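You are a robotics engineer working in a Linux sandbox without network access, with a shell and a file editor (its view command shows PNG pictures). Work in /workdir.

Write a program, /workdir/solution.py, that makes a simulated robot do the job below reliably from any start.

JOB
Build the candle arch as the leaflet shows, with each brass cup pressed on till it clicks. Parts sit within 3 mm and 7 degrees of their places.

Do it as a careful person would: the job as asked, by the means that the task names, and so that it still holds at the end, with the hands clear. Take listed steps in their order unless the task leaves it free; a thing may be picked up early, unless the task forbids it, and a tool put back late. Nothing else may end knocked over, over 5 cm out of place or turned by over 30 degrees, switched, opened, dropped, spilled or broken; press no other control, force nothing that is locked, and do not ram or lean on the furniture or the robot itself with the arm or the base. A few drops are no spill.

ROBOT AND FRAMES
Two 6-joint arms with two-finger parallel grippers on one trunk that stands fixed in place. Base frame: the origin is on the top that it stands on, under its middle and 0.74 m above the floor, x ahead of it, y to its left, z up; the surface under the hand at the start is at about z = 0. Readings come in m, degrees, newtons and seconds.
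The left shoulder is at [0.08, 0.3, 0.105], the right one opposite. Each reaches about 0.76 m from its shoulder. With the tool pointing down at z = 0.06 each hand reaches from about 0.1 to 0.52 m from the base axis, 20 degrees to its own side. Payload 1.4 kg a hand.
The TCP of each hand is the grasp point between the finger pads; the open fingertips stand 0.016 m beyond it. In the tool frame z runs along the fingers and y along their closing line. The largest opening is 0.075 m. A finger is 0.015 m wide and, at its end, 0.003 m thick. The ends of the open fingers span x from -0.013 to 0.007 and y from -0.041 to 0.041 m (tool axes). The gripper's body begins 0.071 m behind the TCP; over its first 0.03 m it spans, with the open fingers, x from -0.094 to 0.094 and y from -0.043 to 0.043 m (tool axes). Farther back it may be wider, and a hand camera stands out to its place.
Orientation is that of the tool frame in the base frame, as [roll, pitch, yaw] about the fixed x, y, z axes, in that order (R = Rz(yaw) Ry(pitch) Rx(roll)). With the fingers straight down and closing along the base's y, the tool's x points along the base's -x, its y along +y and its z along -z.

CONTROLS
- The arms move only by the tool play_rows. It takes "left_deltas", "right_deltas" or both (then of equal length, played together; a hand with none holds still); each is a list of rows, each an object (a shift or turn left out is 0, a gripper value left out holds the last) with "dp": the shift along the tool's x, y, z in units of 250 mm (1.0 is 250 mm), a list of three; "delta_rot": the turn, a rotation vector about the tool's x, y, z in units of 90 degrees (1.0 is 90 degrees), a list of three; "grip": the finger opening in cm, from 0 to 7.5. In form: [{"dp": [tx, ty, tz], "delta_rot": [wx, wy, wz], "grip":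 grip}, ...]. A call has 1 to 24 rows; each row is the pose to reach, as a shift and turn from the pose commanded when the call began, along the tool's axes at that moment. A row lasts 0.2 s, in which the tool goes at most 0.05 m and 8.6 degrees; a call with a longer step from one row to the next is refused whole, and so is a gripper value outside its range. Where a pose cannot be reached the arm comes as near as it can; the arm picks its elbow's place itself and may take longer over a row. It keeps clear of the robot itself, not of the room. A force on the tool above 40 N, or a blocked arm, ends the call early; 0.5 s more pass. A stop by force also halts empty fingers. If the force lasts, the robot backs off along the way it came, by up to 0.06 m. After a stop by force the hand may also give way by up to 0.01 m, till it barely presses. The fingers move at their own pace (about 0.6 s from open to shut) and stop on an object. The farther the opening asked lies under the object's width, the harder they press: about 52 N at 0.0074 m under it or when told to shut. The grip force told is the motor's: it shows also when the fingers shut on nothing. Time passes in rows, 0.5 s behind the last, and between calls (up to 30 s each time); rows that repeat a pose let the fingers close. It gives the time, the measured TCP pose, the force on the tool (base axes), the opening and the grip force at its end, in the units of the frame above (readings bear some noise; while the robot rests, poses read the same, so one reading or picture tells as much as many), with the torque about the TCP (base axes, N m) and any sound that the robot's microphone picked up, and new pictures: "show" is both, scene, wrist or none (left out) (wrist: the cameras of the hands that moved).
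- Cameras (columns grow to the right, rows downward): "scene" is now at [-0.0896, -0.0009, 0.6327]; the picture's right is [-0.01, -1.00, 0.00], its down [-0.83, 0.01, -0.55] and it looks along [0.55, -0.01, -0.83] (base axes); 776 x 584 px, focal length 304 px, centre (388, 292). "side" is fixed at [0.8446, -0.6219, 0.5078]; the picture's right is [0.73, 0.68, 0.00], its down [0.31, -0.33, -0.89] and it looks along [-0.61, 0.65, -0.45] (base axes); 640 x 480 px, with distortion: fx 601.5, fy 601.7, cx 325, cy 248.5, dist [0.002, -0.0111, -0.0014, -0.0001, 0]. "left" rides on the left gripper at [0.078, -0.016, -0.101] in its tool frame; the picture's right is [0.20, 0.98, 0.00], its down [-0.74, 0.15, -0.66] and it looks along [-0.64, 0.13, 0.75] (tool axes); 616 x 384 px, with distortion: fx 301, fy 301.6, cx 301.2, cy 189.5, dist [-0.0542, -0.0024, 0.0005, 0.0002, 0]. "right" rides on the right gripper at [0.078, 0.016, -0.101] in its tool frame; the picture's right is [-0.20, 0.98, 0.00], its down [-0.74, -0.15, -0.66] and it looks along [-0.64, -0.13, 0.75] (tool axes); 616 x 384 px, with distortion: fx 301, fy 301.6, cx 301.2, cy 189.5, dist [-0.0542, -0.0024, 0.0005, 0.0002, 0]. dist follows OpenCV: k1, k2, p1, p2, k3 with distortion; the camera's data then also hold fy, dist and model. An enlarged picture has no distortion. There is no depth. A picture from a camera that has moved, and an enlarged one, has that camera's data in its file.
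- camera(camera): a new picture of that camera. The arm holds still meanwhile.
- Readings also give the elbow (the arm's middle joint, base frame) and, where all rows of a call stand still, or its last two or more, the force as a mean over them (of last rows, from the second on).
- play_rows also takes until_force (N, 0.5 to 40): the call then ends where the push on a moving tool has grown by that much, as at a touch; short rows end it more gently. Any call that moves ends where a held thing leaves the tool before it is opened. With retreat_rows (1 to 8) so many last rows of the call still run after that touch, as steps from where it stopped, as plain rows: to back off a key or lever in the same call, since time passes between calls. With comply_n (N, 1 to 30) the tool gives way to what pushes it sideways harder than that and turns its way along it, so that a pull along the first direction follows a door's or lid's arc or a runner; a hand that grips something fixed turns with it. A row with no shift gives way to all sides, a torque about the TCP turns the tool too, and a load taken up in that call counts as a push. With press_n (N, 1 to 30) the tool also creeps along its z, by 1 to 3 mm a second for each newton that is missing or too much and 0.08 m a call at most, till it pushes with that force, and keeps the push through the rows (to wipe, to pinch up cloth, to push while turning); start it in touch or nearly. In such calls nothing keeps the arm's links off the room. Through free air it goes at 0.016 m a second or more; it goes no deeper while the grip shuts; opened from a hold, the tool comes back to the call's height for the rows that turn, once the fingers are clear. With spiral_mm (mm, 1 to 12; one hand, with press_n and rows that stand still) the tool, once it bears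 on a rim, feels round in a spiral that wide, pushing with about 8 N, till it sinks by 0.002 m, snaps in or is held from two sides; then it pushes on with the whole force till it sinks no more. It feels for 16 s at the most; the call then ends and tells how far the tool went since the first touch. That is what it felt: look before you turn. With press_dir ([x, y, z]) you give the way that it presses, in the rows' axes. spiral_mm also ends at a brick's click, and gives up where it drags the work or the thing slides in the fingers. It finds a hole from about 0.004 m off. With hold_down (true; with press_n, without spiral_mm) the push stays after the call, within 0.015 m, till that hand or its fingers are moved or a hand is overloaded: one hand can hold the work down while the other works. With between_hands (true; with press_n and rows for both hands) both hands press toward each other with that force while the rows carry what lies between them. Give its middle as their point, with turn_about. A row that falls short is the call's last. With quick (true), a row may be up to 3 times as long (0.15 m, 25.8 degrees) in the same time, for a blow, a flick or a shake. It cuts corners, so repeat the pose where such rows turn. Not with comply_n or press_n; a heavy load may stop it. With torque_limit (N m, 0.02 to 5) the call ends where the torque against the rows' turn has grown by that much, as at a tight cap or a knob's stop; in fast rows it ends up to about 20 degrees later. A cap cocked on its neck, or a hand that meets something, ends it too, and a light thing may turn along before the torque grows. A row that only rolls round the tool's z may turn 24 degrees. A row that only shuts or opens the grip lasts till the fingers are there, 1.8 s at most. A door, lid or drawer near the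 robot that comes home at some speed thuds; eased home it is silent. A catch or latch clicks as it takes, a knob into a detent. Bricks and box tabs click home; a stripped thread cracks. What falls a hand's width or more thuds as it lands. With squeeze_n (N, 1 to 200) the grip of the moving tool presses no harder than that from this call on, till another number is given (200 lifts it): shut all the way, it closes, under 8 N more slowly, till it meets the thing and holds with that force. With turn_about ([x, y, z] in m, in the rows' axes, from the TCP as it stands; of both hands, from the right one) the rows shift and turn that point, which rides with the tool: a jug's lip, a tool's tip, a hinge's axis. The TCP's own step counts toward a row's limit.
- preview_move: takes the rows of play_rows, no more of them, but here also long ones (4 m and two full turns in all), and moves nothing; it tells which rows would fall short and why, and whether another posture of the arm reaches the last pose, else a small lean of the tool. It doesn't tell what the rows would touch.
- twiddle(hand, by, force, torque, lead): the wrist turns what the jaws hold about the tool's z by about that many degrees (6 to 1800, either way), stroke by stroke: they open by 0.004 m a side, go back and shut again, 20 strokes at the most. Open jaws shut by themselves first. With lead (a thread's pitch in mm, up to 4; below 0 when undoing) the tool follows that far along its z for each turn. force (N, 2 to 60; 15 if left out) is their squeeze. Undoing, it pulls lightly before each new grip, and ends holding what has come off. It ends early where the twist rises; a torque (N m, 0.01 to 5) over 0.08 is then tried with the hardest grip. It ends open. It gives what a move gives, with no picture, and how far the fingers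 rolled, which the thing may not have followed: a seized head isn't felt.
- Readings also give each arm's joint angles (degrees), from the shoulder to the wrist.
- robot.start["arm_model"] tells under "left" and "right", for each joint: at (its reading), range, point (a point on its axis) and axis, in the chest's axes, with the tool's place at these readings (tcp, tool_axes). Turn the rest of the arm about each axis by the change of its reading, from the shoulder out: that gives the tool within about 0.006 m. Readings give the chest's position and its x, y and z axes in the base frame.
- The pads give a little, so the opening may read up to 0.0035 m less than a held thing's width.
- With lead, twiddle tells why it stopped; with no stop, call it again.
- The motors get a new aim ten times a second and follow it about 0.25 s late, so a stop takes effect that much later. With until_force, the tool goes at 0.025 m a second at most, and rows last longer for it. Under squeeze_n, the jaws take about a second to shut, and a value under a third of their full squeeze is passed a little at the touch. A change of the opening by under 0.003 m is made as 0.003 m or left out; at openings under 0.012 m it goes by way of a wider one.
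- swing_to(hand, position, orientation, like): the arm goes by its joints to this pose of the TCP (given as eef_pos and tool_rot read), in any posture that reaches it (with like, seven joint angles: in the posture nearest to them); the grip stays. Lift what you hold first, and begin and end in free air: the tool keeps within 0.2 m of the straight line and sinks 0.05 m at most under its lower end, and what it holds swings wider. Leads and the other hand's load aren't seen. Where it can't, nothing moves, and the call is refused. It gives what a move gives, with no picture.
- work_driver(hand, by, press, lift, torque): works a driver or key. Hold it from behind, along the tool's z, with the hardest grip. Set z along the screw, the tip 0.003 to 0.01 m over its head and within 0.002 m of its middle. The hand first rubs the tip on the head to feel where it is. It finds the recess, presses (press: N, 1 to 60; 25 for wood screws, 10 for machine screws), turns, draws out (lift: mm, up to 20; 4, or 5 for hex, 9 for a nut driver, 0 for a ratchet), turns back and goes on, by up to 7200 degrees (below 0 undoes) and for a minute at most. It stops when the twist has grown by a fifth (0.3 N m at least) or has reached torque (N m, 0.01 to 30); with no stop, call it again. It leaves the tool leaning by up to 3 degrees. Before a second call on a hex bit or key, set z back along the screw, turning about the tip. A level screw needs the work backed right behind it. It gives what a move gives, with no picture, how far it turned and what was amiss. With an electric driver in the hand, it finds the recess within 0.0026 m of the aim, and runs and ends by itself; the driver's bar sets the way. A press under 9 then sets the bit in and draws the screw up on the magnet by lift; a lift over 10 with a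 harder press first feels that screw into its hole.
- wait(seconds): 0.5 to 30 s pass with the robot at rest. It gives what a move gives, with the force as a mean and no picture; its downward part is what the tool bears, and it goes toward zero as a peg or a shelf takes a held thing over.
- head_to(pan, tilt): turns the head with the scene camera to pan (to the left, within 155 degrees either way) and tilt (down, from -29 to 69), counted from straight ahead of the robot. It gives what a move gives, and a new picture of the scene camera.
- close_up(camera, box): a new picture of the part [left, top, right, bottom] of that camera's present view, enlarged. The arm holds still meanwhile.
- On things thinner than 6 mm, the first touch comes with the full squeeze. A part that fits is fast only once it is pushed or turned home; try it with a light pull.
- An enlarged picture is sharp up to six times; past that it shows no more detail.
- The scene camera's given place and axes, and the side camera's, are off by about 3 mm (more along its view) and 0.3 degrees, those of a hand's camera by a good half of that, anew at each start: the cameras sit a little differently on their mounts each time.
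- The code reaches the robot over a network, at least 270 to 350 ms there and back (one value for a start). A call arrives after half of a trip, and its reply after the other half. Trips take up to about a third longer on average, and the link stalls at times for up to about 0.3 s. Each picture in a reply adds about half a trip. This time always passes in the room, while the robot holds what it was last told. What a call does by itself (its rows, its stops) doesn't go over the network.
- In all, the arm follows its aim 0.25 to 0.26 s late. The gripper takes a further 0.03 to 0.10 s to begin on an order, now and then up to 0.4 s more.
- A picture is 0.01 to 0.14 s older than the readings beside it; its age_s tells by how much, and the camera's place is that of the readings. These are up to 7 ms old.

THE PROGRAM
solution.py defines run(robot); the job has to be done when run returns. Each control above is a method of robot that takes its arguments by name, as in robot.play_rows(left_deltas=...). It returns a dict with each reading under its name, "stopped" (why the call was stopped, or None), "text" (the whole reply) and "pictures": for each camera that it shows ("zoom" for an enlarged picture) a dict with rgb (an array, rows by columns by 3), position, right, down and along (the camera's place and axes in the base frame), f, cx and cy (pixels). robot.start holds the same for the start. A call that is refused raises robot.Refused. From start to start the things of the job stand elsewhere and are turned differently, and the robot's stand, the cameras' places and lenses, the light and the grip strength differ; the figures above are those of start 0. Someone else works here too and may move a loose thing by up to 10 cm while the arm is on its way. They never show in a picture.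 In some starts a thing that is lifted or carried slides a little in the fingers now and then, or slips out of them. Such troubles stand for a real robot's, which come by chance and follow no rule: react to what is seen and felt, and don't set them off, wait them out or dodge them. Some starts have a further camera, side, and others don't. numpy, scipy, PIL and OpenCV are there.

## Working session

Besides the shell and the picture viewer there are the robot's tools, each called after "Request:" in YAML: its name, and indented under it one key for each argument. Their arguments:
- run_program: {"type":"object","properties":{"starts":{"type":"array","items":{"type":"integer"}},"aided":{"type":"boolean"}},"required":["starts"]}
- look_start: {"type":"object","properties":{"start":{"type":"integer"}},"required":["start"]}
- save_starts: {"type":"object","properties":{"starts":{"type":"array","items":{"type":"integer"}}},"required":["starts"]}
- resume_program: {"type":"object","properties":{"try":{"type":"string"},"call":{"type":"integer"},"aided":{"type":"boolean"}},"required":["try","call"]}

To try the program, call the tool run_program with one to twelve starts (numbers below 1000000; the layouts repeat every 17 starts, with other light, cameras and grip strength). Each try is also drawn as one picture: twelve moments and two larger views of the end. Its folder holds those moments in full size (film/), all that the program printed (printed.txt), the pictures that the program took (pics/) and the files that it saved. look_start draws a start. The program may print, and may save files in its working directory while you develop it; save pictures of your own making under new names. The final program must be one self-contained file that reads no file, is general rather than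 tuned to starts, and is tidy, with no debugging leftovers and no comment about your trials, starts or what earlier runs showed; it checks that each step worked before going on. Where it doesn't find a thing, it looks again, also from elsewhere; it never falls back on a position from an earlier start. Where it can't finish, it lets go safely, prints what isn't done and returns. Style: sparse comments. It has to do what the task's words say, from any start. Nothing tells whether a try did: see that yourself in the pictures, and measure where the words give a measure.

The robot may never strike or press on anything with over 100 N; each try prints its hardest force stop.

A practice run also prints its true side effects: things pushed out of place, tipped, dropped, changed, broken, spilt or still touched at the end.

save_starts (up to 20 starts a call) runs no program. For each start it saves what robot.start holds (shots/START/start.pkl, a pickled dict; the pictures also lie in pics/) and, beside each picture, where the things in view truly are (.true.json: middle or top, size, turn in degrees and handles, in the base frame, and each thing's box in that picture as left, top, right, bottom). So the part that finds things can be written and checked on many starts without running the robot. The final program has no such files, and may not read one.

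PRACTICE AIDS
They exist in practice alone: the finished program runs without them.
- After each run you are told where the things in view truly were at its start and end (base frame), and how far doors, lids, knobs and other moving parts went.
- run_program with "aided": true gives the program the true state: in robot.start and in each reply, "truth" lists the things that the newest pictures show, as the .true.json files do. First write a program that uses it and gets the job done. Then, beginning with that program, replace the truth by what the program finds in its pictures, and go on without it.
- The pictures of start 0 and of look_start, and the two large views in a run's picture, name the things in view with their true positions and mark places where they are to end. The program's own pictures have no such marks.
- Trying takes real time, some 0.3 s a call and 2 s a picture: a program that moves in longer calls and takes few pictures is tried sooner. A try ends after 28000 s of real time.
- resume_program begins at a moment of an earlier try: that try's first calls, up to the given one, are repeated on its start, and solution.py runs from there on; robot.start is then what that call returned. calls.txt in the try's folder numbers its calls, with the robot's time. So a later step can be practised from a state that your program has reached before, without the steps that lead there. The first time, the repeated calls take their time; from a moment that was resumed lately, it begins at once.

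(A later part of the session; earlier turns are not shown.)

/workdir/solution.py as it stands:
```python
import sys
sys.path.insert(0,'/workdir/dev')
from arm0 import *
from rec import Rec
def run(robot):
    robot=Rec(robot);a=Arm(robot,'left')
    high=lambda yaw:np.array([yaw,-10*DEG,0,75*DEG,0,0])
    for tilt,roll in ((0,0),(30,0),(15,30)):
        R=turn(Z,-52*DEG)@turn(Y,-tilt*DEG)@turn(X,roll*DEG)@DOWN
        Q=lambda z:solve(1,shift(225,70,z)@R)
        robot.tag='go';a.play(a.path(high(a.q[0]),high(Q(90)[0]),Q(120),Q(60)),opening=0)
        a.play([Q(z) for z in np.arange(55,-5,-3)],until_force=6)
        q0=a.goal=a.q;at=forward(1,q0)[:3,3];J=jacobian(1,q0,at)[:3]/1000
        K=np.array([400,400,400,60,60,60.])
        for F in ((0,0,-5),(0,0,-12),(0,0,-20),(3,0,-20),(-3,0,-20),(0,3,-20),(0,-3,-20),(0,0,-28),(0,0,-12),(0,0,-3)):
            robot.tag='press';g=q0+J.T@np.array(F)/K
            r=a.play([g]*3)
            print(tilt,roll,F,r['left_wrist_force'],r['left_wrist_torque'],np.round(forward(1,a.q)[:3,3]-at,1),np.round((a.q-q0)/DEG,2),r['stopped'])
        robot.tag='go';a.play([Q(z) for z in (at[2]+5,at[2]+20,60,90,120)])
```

```bash
cd /workdir && cat dev/src/50_arm.py dev/src/60_world.py
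```

```text
# ---------------------------------------------------------------- arms

GAIN = np.array([1, 1, 1, 1, .985, 1])
STIFFNESS = np.array([330, 300, 350, 28, 15, 15]) * 1000
SLACK = np.array([.03, .08, .06, .15, .16, .16]) * DEG
FINGER_BALLS = np.array([(x, thick / 2, z, thick / 2) for z, thick, back, count in (
    (14.5, 3, -7, 3), (7, 3.6, -12, 3), (-1, 4.6, -19, 3), (-10, 6.5, -27, 3), (-21, 10, -37, 3), (-33, 15, -49, 3), (-50, 22, -65, 3))
    for x in np.linspace(7 - thick / 2, back + thick / 2, count)])
PALM_BALLS = np.array([(x, y, -83, 18) for x in (-80, -56, -32, -8) for y in (-29, 0, 29)] + [(-44, 0, -125, 34)])
LIMB_BALLS = ((1, [(0, 0, 264, 50)]), (2, [(60, 0, 60, 42), (150, 0, 60, 38), (245, 0, 60, 44)]), (4, [(0, 0, 0, 40), (0, 0, 52, 38)]))


def camera_pose(picture):
    return frame(np.c_[picture['right'], picture['down'], picture['along']], np.array(picture['position']) * 1000)


class Posture(Body):
    """The tool of an arm at one reading."""

    def __init__(self, arm):
        super().__init__(None, Unknown(*np.array([.1, .12, .12, .25, .2, .15]) * DEG), arm.stand)
        self.read, self.zero, self.known_for = arm.read, arm.zero, None

    @property
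    def local(self):
        q = self.read * GAIN + self.zero.value + self.error.value
        if not np.array_equal(q, self.known_for):
            self.known_for, self.base = q, chain(q)[-1]
        return self.base

    @property
    def unknowns(self):
        return [self.zero] + super().unknowns


class Arm:
    """One arm. Its angles q are as read; its poses are corrected by what the pictures have told."""

    def __init__(self, robot, hand, side):
        self.robot, self.hand, self.side, self.reading = robot, hand, side, robot.start
        self.home = shift(60, 300 * side)
        self.stand = Body(nudged(self.home, (0, 0, 0, 0, -DEG, 0)), Unknown(12, 2.5, 2, .25 * DEG, .5 * DEG, .05 * DEG))
        self.zero = Unknown(*np.array([.4, .7, .4, 2.8, 1.5, 3.2]) * DEG)
        self.mount = wobble(1.8, 1.8, .15, .15)
        self.eye = inverse(self.home @ chain(self.read)[-1]) @ camera_pose(robot.start['pictures'][hand])
        self.goal, self.slack, self.push = self.read, np.zeros(6), np.zeros(6)
        self.posture, self.opening = Posture(self), self.gap
        self.load = self.grasp = self.hold = None
        self.parked = np.array([135 * side, 15, -30, 80, 0, 0]) * DEG

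    @property
    def read(self):
        axes = Rotation.from_euler('xyz', self.reading[f'{self.hand}_tool_rot'], degrees=True).as_matrix()
        return solve(inverse(self.home) @ frame(axes, np.array(self.reading[f'{self.hand}_eef_pos']) * 1000))

    @property
    def gap(self):
        return self.reading[f'{self.hand}_finger_gap'] * 1000

    @property
    def force(self):
        return np.array(self.reading[f'{self.hand}_wrist_force'])

    @property
    def tool(self):
        return self.frames(self.read)[-1]

    @property
    def in_hand(self):
        return inverse(self.posture.pose) @ self.load.pose

    def frames(self, q):
        stand = self.stand.pose
        return [stand @ f for f in chain(q * GAIN + self.zero.value + self.posture.error.value)]

    def angles(self, tool):
        return (solve(inverse(self.stand.pose) @ tool) - self.zero.value - self.posture.error.value) / GAIN

    def margin(self, q):
        """Degrees to the nearest joint limit."""
        spare = np.minimum(q + np.minimum(self.zero.value, 0) - LIMITS[0], LIMITS[1] - q - np.maximum(self.zero.value, 0))
        return np.nan_to_num(spare.min(-1) / DEG, nan=-90)

    def hand_balls(self, opening):
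        """Balls that fill the hand, in the tool frame, for one or more openings."""
        fingers = FINGER_BALLS + np.multiply.outer(opening, [[0, .5, 0, 0]])
        camera = [(*point(self.eye), 19), (50, -11 * self.side, -106, 10), (25, -6 * self.side, -110, 10)]
        rest = np.broadcast_to(np.vstack([PALM_BALLS, camera]), fingers.shape[:-2] + (len(PALM_BALLS) + 3, 4))
        return np.concatenate([fingers, fingers * (1, -1, 1, 1), rest], -2)

    def room(self, q, balls, things):
        """How clear the arm and the balls on its tool are of the things, the table and its own upper arm."""
        frames = self.frames(q)
        hand = carry_balls(frames[-1], balls)
        whole = np.concatenate([hand] + [carry_balls(frames[j], np.array(limb, float)) for j, limb in LIMB_BALLS], -2)
        x, y, z = np.moveaxis(carry(inverse(frames[1]), hand[..., :3]), -1, 0)
        own = np.sqrt(x ** 2 + y ** 2 + (z - np.clip(z, 0, 264)) ** 2) - 45 - hand[..., 3]
        return np.minimum.reduce([clearance(whole, things), own.min(-1), 2 * (whole[..., 2] - whole[..., 3]).min(-1)])

    def rows(self, goals, last_push):
        """Rows to the goals, each a little beyond, to overcome the joints' friction."""
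        back, rows = inverse(chain(self.goal + self.slack + self.push)[-1]), []
        for goal, push in zip(goals, np.linspace(self.push, last_push, len(goals) + 1)[1:]):
            self.slack = np.clip(self.slack + 10 * (goal - self.goal), -SLACK, SLACK)
            self.goal, self.push = goal, push
            step = offset(np.eye(4), back @ chain(goal + self.slack + push)[-1])
            rows.append({'dp': (step[:3] / 250).tolist(), 'delta_rot': (step[3:] / (90 * DEG)).tolist(), 'grip': self.opening / 10})
        return rows

    def play(self, goals, push=np.zeros(6), **options):
        """Moves through the goals. Tells whether a touch that was asked for ended the move."""
        for k in range(0, len(goals), 24):
            try:
                self.reading = self.robot.play_rows(**{f'{self.hand}_deltas': self.rows(goals[k:k + 24], push)}, **options)
            except self.robot.Refused as why:
                self.rebase()
                raise Trouble(f'a move was refused: {why}')
            stopped = self.reading['stopped']
            if stopped:
                self.rebase()
            if self.load and self.gap < self.grasp.width - 6:
                raise Trouble(f'the {self.load.shape.name} left the fingers')
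            if stopped and 'until_force' not in options:
                raise Trouble(f'the {self.hand} arm was stopped: {stopped}')
            if stopped:
                return True
        return False

    def rebase(self):
        """Takes the reading for the commanded pose, as holds in free air and after a stop."""
        self.goal, self.push = self.read, np.zeros(6)

    def paced(self, fine, pace=42):
        """Picks goals from a fine path, at most `pace` mm apart."""
        poses = chain(fine)[-1]
        step = offset(poses[:-1], poses[1:])
        spent = np.r_[0, np.cumsum(np.maximum(norm(step[:, :3]) / pace, norm(step[:, 3:]) / (7 * DEG)) + 1e-9)]
        marks = np.linspace(0, spent[-1], int(np.ceil(spent[-1])) + 1)[1:]
        return np.column_stack([np.interp(marks, spent, angle) for angle in fine.T])

    def glide(self, tool, pace=12, **options):
        """Moves the tool in a straight line."""
        start = self.frames(self.goal)[-1]
        fine = self.angles(np.array([nudged(start, share * offset(start, tool)) for share in np.linspace(0, 1, 12)]))
        if self.margin(fine[-1]) < -1 or np.isnan(fine).any():
            raise Trouble('a pose is out of reach')
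        return self.play(self.paced(fine, pace), **options)

    def settle(self, tool, within=.8):
        """Brings the tool to a pose in free air, correcting what the soft joints leave over."""
        for _ in range(4):
            self.rebase()
            self.glide(tool)
            miss = offset(self.tool, tool)
            if norm(miss[:2]) < within and abs(miss[2]) < 2 * within:
                break

    def grip(self, opening):
        self.opening = opening
        self.play([self.goal] * 2)

    def press(self, force):
        """Leans on the goal with a force, by leading each joint as far as it will give."""
        frames = self.frames(self.goal)
        push = jacobian(frames, point(frames[-1] @ self.in_hand)).T @ force / STIFFNESS
        self.play([self.goal] * (2 + int(abs(push - self.push).max() / DEG)), push)

    def look(self, box=None):
        """A view from the hand's camera, of all that it sees or enlarged."""
        if box is None:
            picture = self.robot.camera(camera=self.hand)['pictures'][self.hand]
        else:
            picture = self.robot.close_up(camera=self.hand, box=box)['pictures']['zoom']
        if not np.array_equal(self.posture.read, self.read):
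            self.posture = Posture(self)
        if self.load:
            self.hold.parent.parent = self.posture
        cover = [Thing(finger, shift(y=side * self.gap / 2), parent=self.posture) for side, finger in FINGERS.items()]
        return View(picture, self.eye, self.mount, self.posture, cover + [Thing(PALM, np.eye(4), parent=self.posture)])
# ---------------------------------------------------------------- finding things

def ring(length, width, z):
    points = block(0, 0, length, width, z)
    return points[(abs(points[:, 0]) > length / 2 - 1) | (abs(points[:, 1]) > width / 2 - 1)]


def on_leaflet(points):
    return carry(LEAFLET_LEAN @ shift(z=151) @ turn(Y, -90 * DEG), points)


TRAY_LOOKS = [('slate', 1, block(0, 0, 225, 195, 8)), ('wood', .7, ring(265, 235, 4))]
LOOKS = {FOOT: [('green', 1, block(0, 0, 290, 75, 28)), ('wood', 1, ring(345, 130, 12))],
         WOOD_TRAY: TRAY_LOOKS, CANDLE_TRAY: TRAY_LOOKS,
         LEAFLET: [('white', 1, on_leaflet(block(0, 0, 290, 413, 0))), ('white', 1, on_leaflet(ring(296, 419, 0))),
                   ('white', -1, on_leaflet(ring(320, 443, 0)))],
         BASKET: [('white', 1, ring(256, 160, 70)), ('yellow', 1, block(0, 0, 130, 80, 85)), ('white', -1, ring(300, 200, 70))]}
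ALIKE = {'brass': ('brass', 'yellow'), 'yellow': ('brass', 'yellow'), 'red': ('red',), 'white': ('white',)}


def locate(view, template, apart):
    """The best place on the table for a template of (colour, weight, points), away from the given things."""
    back = inverse(view.pose)

    def score(where):
        to_camera, total = back @ shift(where[:, 0], where[:, 1]) @ turn(Z, where[:, 2]), 0
        for colour, weight, points in template:
            uv = view.pixels(carry(to_camera, points))
            total = total + weight * np.where(view.shows(uv), view.looks(colour, uv), .5).mean(1)
        return total - sum(norm(where[:, :2] - thing.pose[:2, 3]) < 130 for thing in apart)
    seeds = np.column_stack(grid(np.arange(140, 660, 20), np.arange(-840, 841, 20), np.arange(-90, 90, 12) * DEG))
    (x, y, yaw), value = climb(score, seeds, (9, 9, 5 * DEG))
    return shift(x, y) @ turn(Z, yaw), value


def evidence(view, colour, known):
    """Per pixel: 1 for the colour where no known thing explains it, -2 for another colour in plain sight."""
    drawing = Drawing(view, known)
    explained = drawing.mask(lambda thing, shown: shown in ALIKE[colour] + ('robot', 'other'))
    hidden = drawing.mask(lambda thing, shown: not thing.shape.flat)
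    image = 3 * ramp(view.maps[colour].astype(np.float32), .1, .7) - 2
    image[hidden] = np.maximum(image[hidden], 0)
    image[cv2.dilate(explained.astype(np.uint8), np.ones((5, 5))) > 0] = 0
    return np.pad(image, 1)


class World:
    """What is known of the things on the table."""

    def __init__(self, arms):
        self.robot = [Thing(POLE, shift(40) @ turn(Y, -11.7 * DEG))] + [Thing(PLINTH, arm.home) for arm in arms]
        self.fixtures, self.parts = {}, []

    @property
    def things(self):
        return list(self.fixtures.values()) + self.parts

    def obstacles(self, without=None):
        return [thing for thing in self.things + self.robot if thing is not without]

    def missing(self):
        return [shape for shape, count in KIT.items() if sum(part.shape is shape for part in self.parts) < count]

    def floor(self, points):
        """The height of the table, tray or foot under each point."""
        height = np.zeros(points.shape[:-1])
        for thing in self.fixtures.values():
            if thing.shape.flat:
                middle, half, _ = thing.shape.solids[0]
                over = (abs(carry(inverse(thing.pose), points)[..., :2]) < half[:2]).all(-1)
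                height[over] = middle[2] + half[2]
        return height

    def resting(self, shape, where):
        """Poses of a part with its middle at (x, y) and turned by (heading, tilt, spin), let down on what is below."""
        x, y, yaw, tilt, spin = where.T
        pose = shift(x, y) @ turn(Z, yaw) @ turn(X, tilt) @ turn(Z, spin) @ shift(z=-shape.height / 2)
        points = carry(pose, shape.points[::1 + len(shape.points) // 130])
        return raised(pose, (self.floor(points) - points[..., 2]).max(-1))

    def sink(self, part):
        """Notes how deep a part stands in a holder."""
        holders = [carry(tray.pose, points).mean(0) for tray in self.fixtures.values()
                   for colour, points in tray.shape.pieces if colour == 'hole']
        at = point(part.pose)
        part.sunk = max([0] + [top[2] - at[2] for top in holders if norm((top - at)[:2]) < 4 and lean(part.pose) < .2])

    def find_fixtures(self, scene, tiles):
        """Finds the foot, trays, leaflet and basket, as far as they are not known."""
        for shape in LOOKS:
            if shape in self.fixtures:
                continue
            if shape.colour == 'other':
                pose, score = locate(scene, LOOKS[shape], self.fixtures.values())
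                if score > .7:
                    self.fixtures[shape] = Thing(shape, pose @ LEAFLET_LEAN if shape is LEAFLET else pose)
                continue
            apart, tried = [thing for thing in self.fixtures.values() if thing.shape.flat], []
            for _ in range(1 + (shape is WOOD_TRAY)):
                pose = locate(scene, LOOKS[shape], apart)[0]
                for half_turn in (0, np.pi):
                    thing = Thing(shape, pose @ turn(Z, half_turn), wobble(6, 0, 0, 2))
                    stock = self.stock(thing)
                    fit = Fit(tiles, [thing] + stock, [thing.error], self.things).refine(6, 3, 1.5)
                    marks = fit.share(thing, colour='hole') + fit.share(thing, colour='beech') + sum(map(fit.share, stock)) / 4
                    tried.append((marks + fit.share(thing), thing))
                apart.append(thing)
            score, thing = max(tried, key=lambda entry: entry[0])
            print('fixture', shape.name, np.round([t[0] for t in tried], 2))  #dbg
            if score > .7:
                self.fixtures[shape] = thing

    @staticmethod
    def stock(tray):
        """The parts that a tray is made to hold."""
        return [Thing(shape, shift(x, y, TRAY_TOP), parent=tray, sunk=tray.shape.height - TRAY_TOP)
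                for shape, (x, y) in STOCK.get(tray.shape, ())]

    def find_parts(self, views):
        """Adds the missing parts that the views show, and gives them."""
        found = []
        for colour in ALIKE:
            refused = []
            while len(refused) < 3 and (shapes := [shape for shape in self.missing() if shape.colour == colour]):
                guesses = self.guess_parts(views, shapes, refused)
                if not guesses:
                    break
                share, part = self.best_guess(views, guesses)
                if share > .5:
                    self.parts.append(part)
                    found.append(part)
                else:
                    refused.append(part.middle)
        return found

    def guess_parts(self, views, shapes, refused):
        """Poses in which the shapes would best explain the colour that is left over."""
        colour = shapes[0].colour
        images = [evidence(view, colour, self.things) for view in views]

        def weigh(points):
            total = -9. * sum(norm(points - middle) < 25 for middle in refused)
            for view, image in zip(views, images):
                u, v = np.moveaxis(np.clip(view.project(points) + 1.5, 0, view.size + 1).astype(int), -1, 0)
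                total = total + image[v, u]
            return total
        spots = np.column_stack(grid(np.arange(-40, 640, 7.), np.arange(-760, 761, 7.), (10, 22, 40, 60)))
        weights = weigh(spots)
        spots = spots[np.argsort(-weights)[:min(150, (weights > .6 * max(weights.max(), 1)).sum())]]
        guesses = []
        for shape in shapes if len(spots) else ():
            body = np.vstack([.85 * points + .15 * points.mean(0) for shown, points in shape.pieces if shown == colour])
            body = body[RANDOM.choice(len(body), 70)]
            body[35:] = (body[35:] + 3 * body[:35]) / 4 if shape.spins.shape[0] > 2 else body[35:]
            area = np.ptp(body, axis=0)[[0, 2]].prod() / 1000

            def snapped(where):
                where = where.copy()
                rest = shape.rests[abs(where[:, 3:4] - shape.rests).argmin(1)]
                stable = abs(where[:, 3] - rest) < 11 * DEG
                where[stable, 3], where[:, 4] = rest[stable], np.round(where[:, 4] / (90 * DEG)) * 90 * DEG
                return self.resting(shape, where), stable

            def score(where):
                poses, stable = snapped(where)
                return weigh(carry(poses, body)).mean(1) * area * np.where(stable, 1, .9)
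            for tilts in (0, 0), (20, 180 if shape is CUP else 100):
                seeds = RANDOM.uniform((-12, -12, 0, tilts[0] * DEG, 0), (12, 12, 2 * np.pi, tilts[1] * DEG, 1), (900, 5))
                seeds[:, :2] += spots[RANDOM.choice(len(spots), 900), :2]
                where, value = climb(score, seeds, (5, 5, .35, .3 * (tilts[1] > 0), .2), 6, 200, .68)
                (pose,), (stable,) = snapped(where[None])
                guesses.append((value, shape, pose, stable))
        best = max([.1] + [guess[0] for guess in guesses])
        print('  guesses', [(g[1].name, round(g[0], 1), round(lean(g[2]) / DEG)) for g in guesses])  #dbg
        return [guess for guess in guesses if guess[0] > .7 * best]

    def best_guess(self, views, guesses):
        """Fits each guess to the edges, a column both ways round. Gives the best part and its share of edges."""
        tried = []
        for value, shape, pose, stable in guesses:
            poses = [pose]
            if shape.colour == 'red' and lean(pose) > .3:
                poses.append(pose @ shift(z=shape.height + 9) @ turn(X, np.pi))
            if shape is CANDLE and lean(pose) > .3:
                poses.append(pose @ shift(z=shape.height - 3) @ turn(X, np.pi))
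            for pose in poses:
                part = Thing(shape, pose, wobble(3, .7, 1, 8) if stable else wobble(3, 2.5, 8, 8))
                self.sink(part)
                fit = Fit(closest(views, part.middle), [part], [part.error], self.things).refine(4, 2.5, 1.5, 1)
                share = fit.share() * .75 + fit.share(colour=shape.pieces[0][0]) * .25
                tried.append((share * (value * (1 if stable else .9)) ** .5, share, part))
                print('    fit', shape.name, part.middle.round(1), round(lean(part.pose) / DEG), round(fit.share(), 2), round(share, 2), round(tried[-1][0], 2))  #dbg
        return max(tried, key=lambda entry: entry[0])[1:]


def closest(views, at, count=6):
    """The views that show a place largest."""
    showing = [view for view in views if view.shows(view.project([at]), 10)[0]]
    return sorted(showing, key=lambda view: norm(point(view.pose) - at) / view.f)[:count]


def calibrate(arm, views, marks, others):
    """Finds how the arm's readings are off, from its views of known things."""
    seen = []
    for view in views:
        posture = view.parent
        posture.zero = Unknown(*np.array([1, 1, 1, 3, 2, 4]) * DEG)
        fit = Fit([view], marks, [posture.zero], others).search(14, 7, 3)
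        if fit.refine(5, 3, 2, 1.2).share() > .45:
            spread = fit.doubt(view) + np.diag([1, 1, 1, 2e-5, 2e-5, 2e-5])
            seen.append((view, view.pose, np.linalg.inv(np.linalg.cholesky(spread))))
        posture.zero = arm.zero
    fit, misses = Fit([], [], [arm.zero, arm.stand.error, arm.mount]), np.zeros(len(seen))
    for _ in range(8 if seen else 0):
        weights = [white / (1 + miss / 4) for (_, _, white), miss in zip(seen, misses)]
        slope = np.vstack([weight @ fit.basis(view) for (view, _, _), weight in zip(seen, weights)])
        miss = np.hstack([weight @ offset(view.pose, pose) for (view, pose, _), weight in zip(seen, weights)])
        fit.step(np.linalg.solve(slope.T @ slope + np.eye(len(fit.free)), slope.T @ miss - fit.value()))
        misses = [norm(white @ offset(view.pose, pose)) for view, pose, white in seen]
    print('calibrate', arm.hand, len(views), np.round(misses, 1), (arm.zero.value / DEG).round(1), arm.stand.error.value[:3].round(1))  #dbg
    return [view for (view, _, _), miss in zip(seen, misses) if miss < 7]
```

```bash
cd /workdir && cat dev/tools.py dev/t_find.py dev/collect2.py dev/rec.py dev/build.py
```

```text
import sys,glob,time;sys.path.insert(0,'/workdir/dev')
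import numpy as np,cv2,json
import arch as A
from arch import *
from rec import load
from mv import montage
np.set_printoptions(precision=2,suppress=True,linewidth=190)
K6=np.array([1,1,1,DEG,DEG,DEG])
NAMES={'candle arch foot':FOOT,'short column':SHORT,'medium column':MEDIUM,'tall column':TALL,'wooden heart':HEART,'wooden star':STAR,'arch candle':CANDLE,'brass candle cup':CUP}
def truths(L):
    T={}
    for n,k,r,t in L:
        if isinstance(r,dict):
            for x in r.get('truth',[]): T[x['name'],tuple(x['centre'])]=x
    return list(T.values())
def overlay(view,things,scale=1):
    d=Drawing(view,things);im=view.rgb[...,::-1].copy()
    if scale!=1: im=cv2.resize(im,None,fx=scale,fy=scale,interpolation=cv2.INTER_CUBIC)
    key={};lab=np.array([key.setdefault((id(p[1]),p[2]),len(key)) for p in d.pieces]+[-1])
    idx=np.full(im.shape[:2],-1,np.int16)
    for k,p in enumerate(d.pieces): cv2.fillConvexPoly(idx,(((p[4]+.5)*scale-.5)*16).astype(np.int32),k,shift=4)
    lab=lab[idx];e=(lab!=np.roll(lab,-1,0))|(lab!=np.roll(lab,-1,1));im[e]=(255,255,0);return im
from tools import *
import io,contextlib,pickle
class Fake:
    def camera(s,camera): return {'pictures':{camera:s.p}}
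def survey(run):
    L=load(run);R=Fake();R.start=L[0][2];arms={h:Arm(R,h,s) for h,s in(('left',1),('right',-1))};W=World(arms.values())
    err=wobble(3.5,5,.35,.35);S=[];H={h:[] for h in arms}
    for n,k,r,t in L[1:]:
        if 'left_eef_pos' in r:
            for a in arms.values(): a.reading=r
        for c,p in r['pictures'].items():
            if t in('scene','tile') and (c=='scene' or k.get('camera')=='scene'):
                S.append(View(p,camera_pose(p),err,cover=W.robot+[Thing(UPPER_ARM,a.frames(a.read)[1]) for a in arms.values()]))
            elif 'view' in t: R.p=p;H[c].append(arms[c].look())
    t0=time.time();W.find_fixtures(S[0],S[1:]);t1=time.time()
    marks=[t for t in W.fixtures.values() if t.shape.flat];stock=[s for t in marks for s in W.stock(t)]
    un=[err]+[t.error for t in marks];Fit(S[1:],marks+stock,un,W.things).refine(2,1);V=S[1:]
    for h,a in arms.items():
        good=calibrate(a,H[h],marks+stock,W.things);V+=good;un+=[u for v in good for u in v.unknowns]
    t2=time.time();f=Fit(V,marks+stock+[c for v in V[3:] for c in v.cover[:2]],un,W.things).refine(3,2,1.2,.8);t3=time.time()
    print('stock',np.array([f.share(s) for s in stock]),'views',np.array([f.share(view=v) for v in V]))
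    for s in stock:
        if f.share(s)>.5: s.put(s.pose);W.parts.append(s)
    found=W.find_parts(V);t4=time.time()
    print('times %.1f %.1f %.1f %.1f'%(t1-t0,t2-t1,t3-t2,t4-t3))
    return L,W,V,S,arms,found
if __name__=='__main__':
  for s in sys.argv[1:]:
    if s=='v': continue
    buf=io.StringIO()
    with contextlib.redirect_stdout(sys.stdout if 'v' in sys.argv else buf): L,W,V,S,arms,found=survey(f'runs/010_start{s}')
    print('START',s,'missing',[m.name for m in W.missing()],[t.name for t in W.fixtures],buf.getvalue().splitlines()[-1:])
    g=W.fixtures[FOOT].middle-np.array([t for t in truths(L) if 'foot' in t['name']][0]['centre'])*1000;print('  gauge',g,buf.getvalue().split('stock')[-1].split('views')[0]);print('  ',[l for l in buf.getvalue().splitlines() if l[:4] in('cali','fixt')])
    for t in truths(L):
        sh=NAMES.get(t['name'])
        if sh is None: continue
        c=np.array(t['centre'])*1000;P=[p for p in W.things if p.shape is sh]
        if not P: print('   NONE',t);continue
        p=min(P,key=lambda p:norm(p.middle-c));d=p.middle-c-g+(0,0,2*(sh is CANDLE))
        if norm(d)>2.6 or abs(lean(p.pose)/DEG-t['tilt'])>4: print('   ',sh.name,c,t['tilt'],'err',d,round(lean(p.pose)/DEG))
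    cv2.imwrite(f'dev/find{s}.png',overlay(S[0],W.things,2)[150:900])
    pickle.dump(([(t.shape.name,t.pose,t.sunk) for t in W.things],{h:(a.zero.value,a.stand.error.value) for h,a in arms.items()}),open(f'dev/world{s}.pkl','wb'))
import sys
sys.path.insert(0,'/workdir/dev')
from arm0 import *
from rec import Rec
def views(side,target,wants):
    az,tilt,roll,dist=grid(np.arange(-100,101,10)*DEG,np.arange(-20,46,5)*DEG,np.arange(-40,41,8)*DEG,np.arange(200,420,20))
    b=target-arm_base(side);a0=np.arctan2(b[1],b[0])
    M=camera_mount(side);ray=unit(np.array([0,-.3,1]))
    tool=shift(*target)@turn(Z,a0+az)@turn(Y,-tilt)@turn(X,roll)@DOWN@shift(*(-(point(M)+dist[:,None]*(M[:3,:3]@ray))).T)
    q=solve(side,tool);P=carry(tool,[[0,40,16],[0,-40,16],[-94,43,-71],[-94,-43,-71],[78,0,-90]])
    ok=((q>LIMITS[0]+5*DEG)&(q<LIMITS[1]-5*DEG)).all(1)&(P[...,2].min(1)>145)&(P[...,0].max(1)<480)&(P[...,0].min(1)>110)
    out=[]
    for w in wants:
        c=((az/DEG-w[0])/20)**2+((tilt/DEG-w[1])/12)**2+((roll/DEG-w[2])/12)**2+((dist-240)/40)**2
        out.append(q[np.where(ok,c,1e9).argmin()])
    return out
def run(robot):
    robot=Rec(robot);arms=[Arm(robot,h) for h in SIDE]
    def both(paths):
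        n=max(map(len,paths));paths=[p+[p[-1]]*(n-len(p)) for p in paths]
        for k in range(0,n,24):
            r=robot.play_rows(**{a.hand+'_deltas':a.rows(p[k:k+24]) for a,p in zip(arms,paths)})
            if r['stopped']: print('STOP',r['stopped'])
        for a in arms: a.reading=r
    high=lambda yaw:np.array([yaw,-10*DEG,0,75*DEG,0,0])
    park=lambda side:np.array([side*135,15,-30,80,0,0])*DEG
    both([a.path(high(a.q[0]),park(a.side)) for a in arms])
    robot.tag='scene';r=robot.head_to(pan=0,tilt=57);p=r['pictures']['scene']
    cam=frame(np.c_[p['right'],p['down'],p['along']],p['position']*1000)
    for y in (400,0,-400):
        c=point(inverse(cam),270,y,20);u=c[:2]/c[2]*p['f']+[p['cx'],p['cy']];w=p['f']*.38;h=w*.7526
        u=np.clip(u,[w,h],[776-w,584-h])
        robot.tag='tile';robot.close_up(camera='scene',box=[int(u[0]-w),int(u[1]-h),int(u[0]+w),int(u[1]+h)])
    T=robot.start['truth']+r['truth']
    get=lambda n:np.mean([t['centre'] for t in T if t['name']==n],0)*1000
    foot=get('candle arch foot');trays=[get('tall column'),np.array([340,max(t['centre'][1] for t in T if t['name']=='arch candle')*1000-96,0])]
    for a,tray in zip(arms,trays):
        tray[2]=20
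        Q=views(a.side,tray,[(70*a.side,5,0),(0,0,0),(-70*a.side,5,0)])+views(a.side,foot,[(-70*a.side,5,-20),(0,30,0),(20,0,25),(75*a.side,5,0)])
        for k,q in enumerate(Q):
            robot.tag=f'{a.hand} view {k}'
            a.play(a.path(*([high(q[0])] if k==0 else []),q),show='wrist')
            if k==1:
                robot.tag=f'{a.hand} open';robot.close_up(camera=a.hand,box=[120,110,490,340])
            if k==4:
                for g in (0,36):
                    robot.tag=f'{a.hand} gap {g}';a.play([a.goal],opening=g);robot.close_up(camera=a.hand,box=[120,110,490,340])
        robot.tag=''
        a.play(a.path(high(a.q[0]),park(a.side)))
import pickle,cv2,numpy as np,time
def pack(r):
    r=dict(r);P={}
    for k,p in r.get('pictures',{}).items():
        p=dict(p);p['rgb']=cv2.imencode('.png',p['rgb'],[cv2.IMWRITE_PNG_COMPRESSION,1])[1];P[k]=p
    r['pictures']=P;return r
def unpack(r):
    r=dict(r);r['pictures']={k:dict(p,rgb=cv2.imdecode(p['rgb'],1)) for k,p in r['pictures'].items()};return r
class Rec:
    def __init__(s,robot):
        s._r=robot;s.start=robot.start;s.Refused=robot.Refused;s.f=open('log.pkl','wb');s.tag='';s.n=0
        s.put('start',{},robot.start)
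    def put(s,n,kw,r): pickle.dump((n,kw,pack(r) if isinstance(r,dict) else r,s.tag),s.f);s.f.flush()
    def __getattr__(s,n):
        def call(**kw):
            s.n+=1
            try: r=getattr(s._r,n)(**kw)
            except s.Refused as e:
                s.put(n,kw,str(e));raise
            s.put(n,kw,r);return r
        return call
def load(path,raw=False):
    L=[];f=open(path if path.endswith('.pkl') else path+'/log.pkl','rb')
    while True:
        try: n,kw,r,t=pickle.load(f)
        except (EOFError,pickle.UnpicklingError): return L
        L.append((n,kw,unpack(r) if isinstance(r,dict) and not raw else r,t))
import glob,sys
src='\n\n'.join(open(f).read().rstrip('\n')+'\n' for f in sorted(glob.glob('/workdir/dev/src/*.py')))
open('/workdir/dev/arch.py','w').write(src)
if 'final' in sys.argv:
    src=''.join(l for l in src.splitlines(True) if '#dbg' not in l)
    open('/workdir/solution.py','w').write(src)
print(src.count('\n'),'lines')
```

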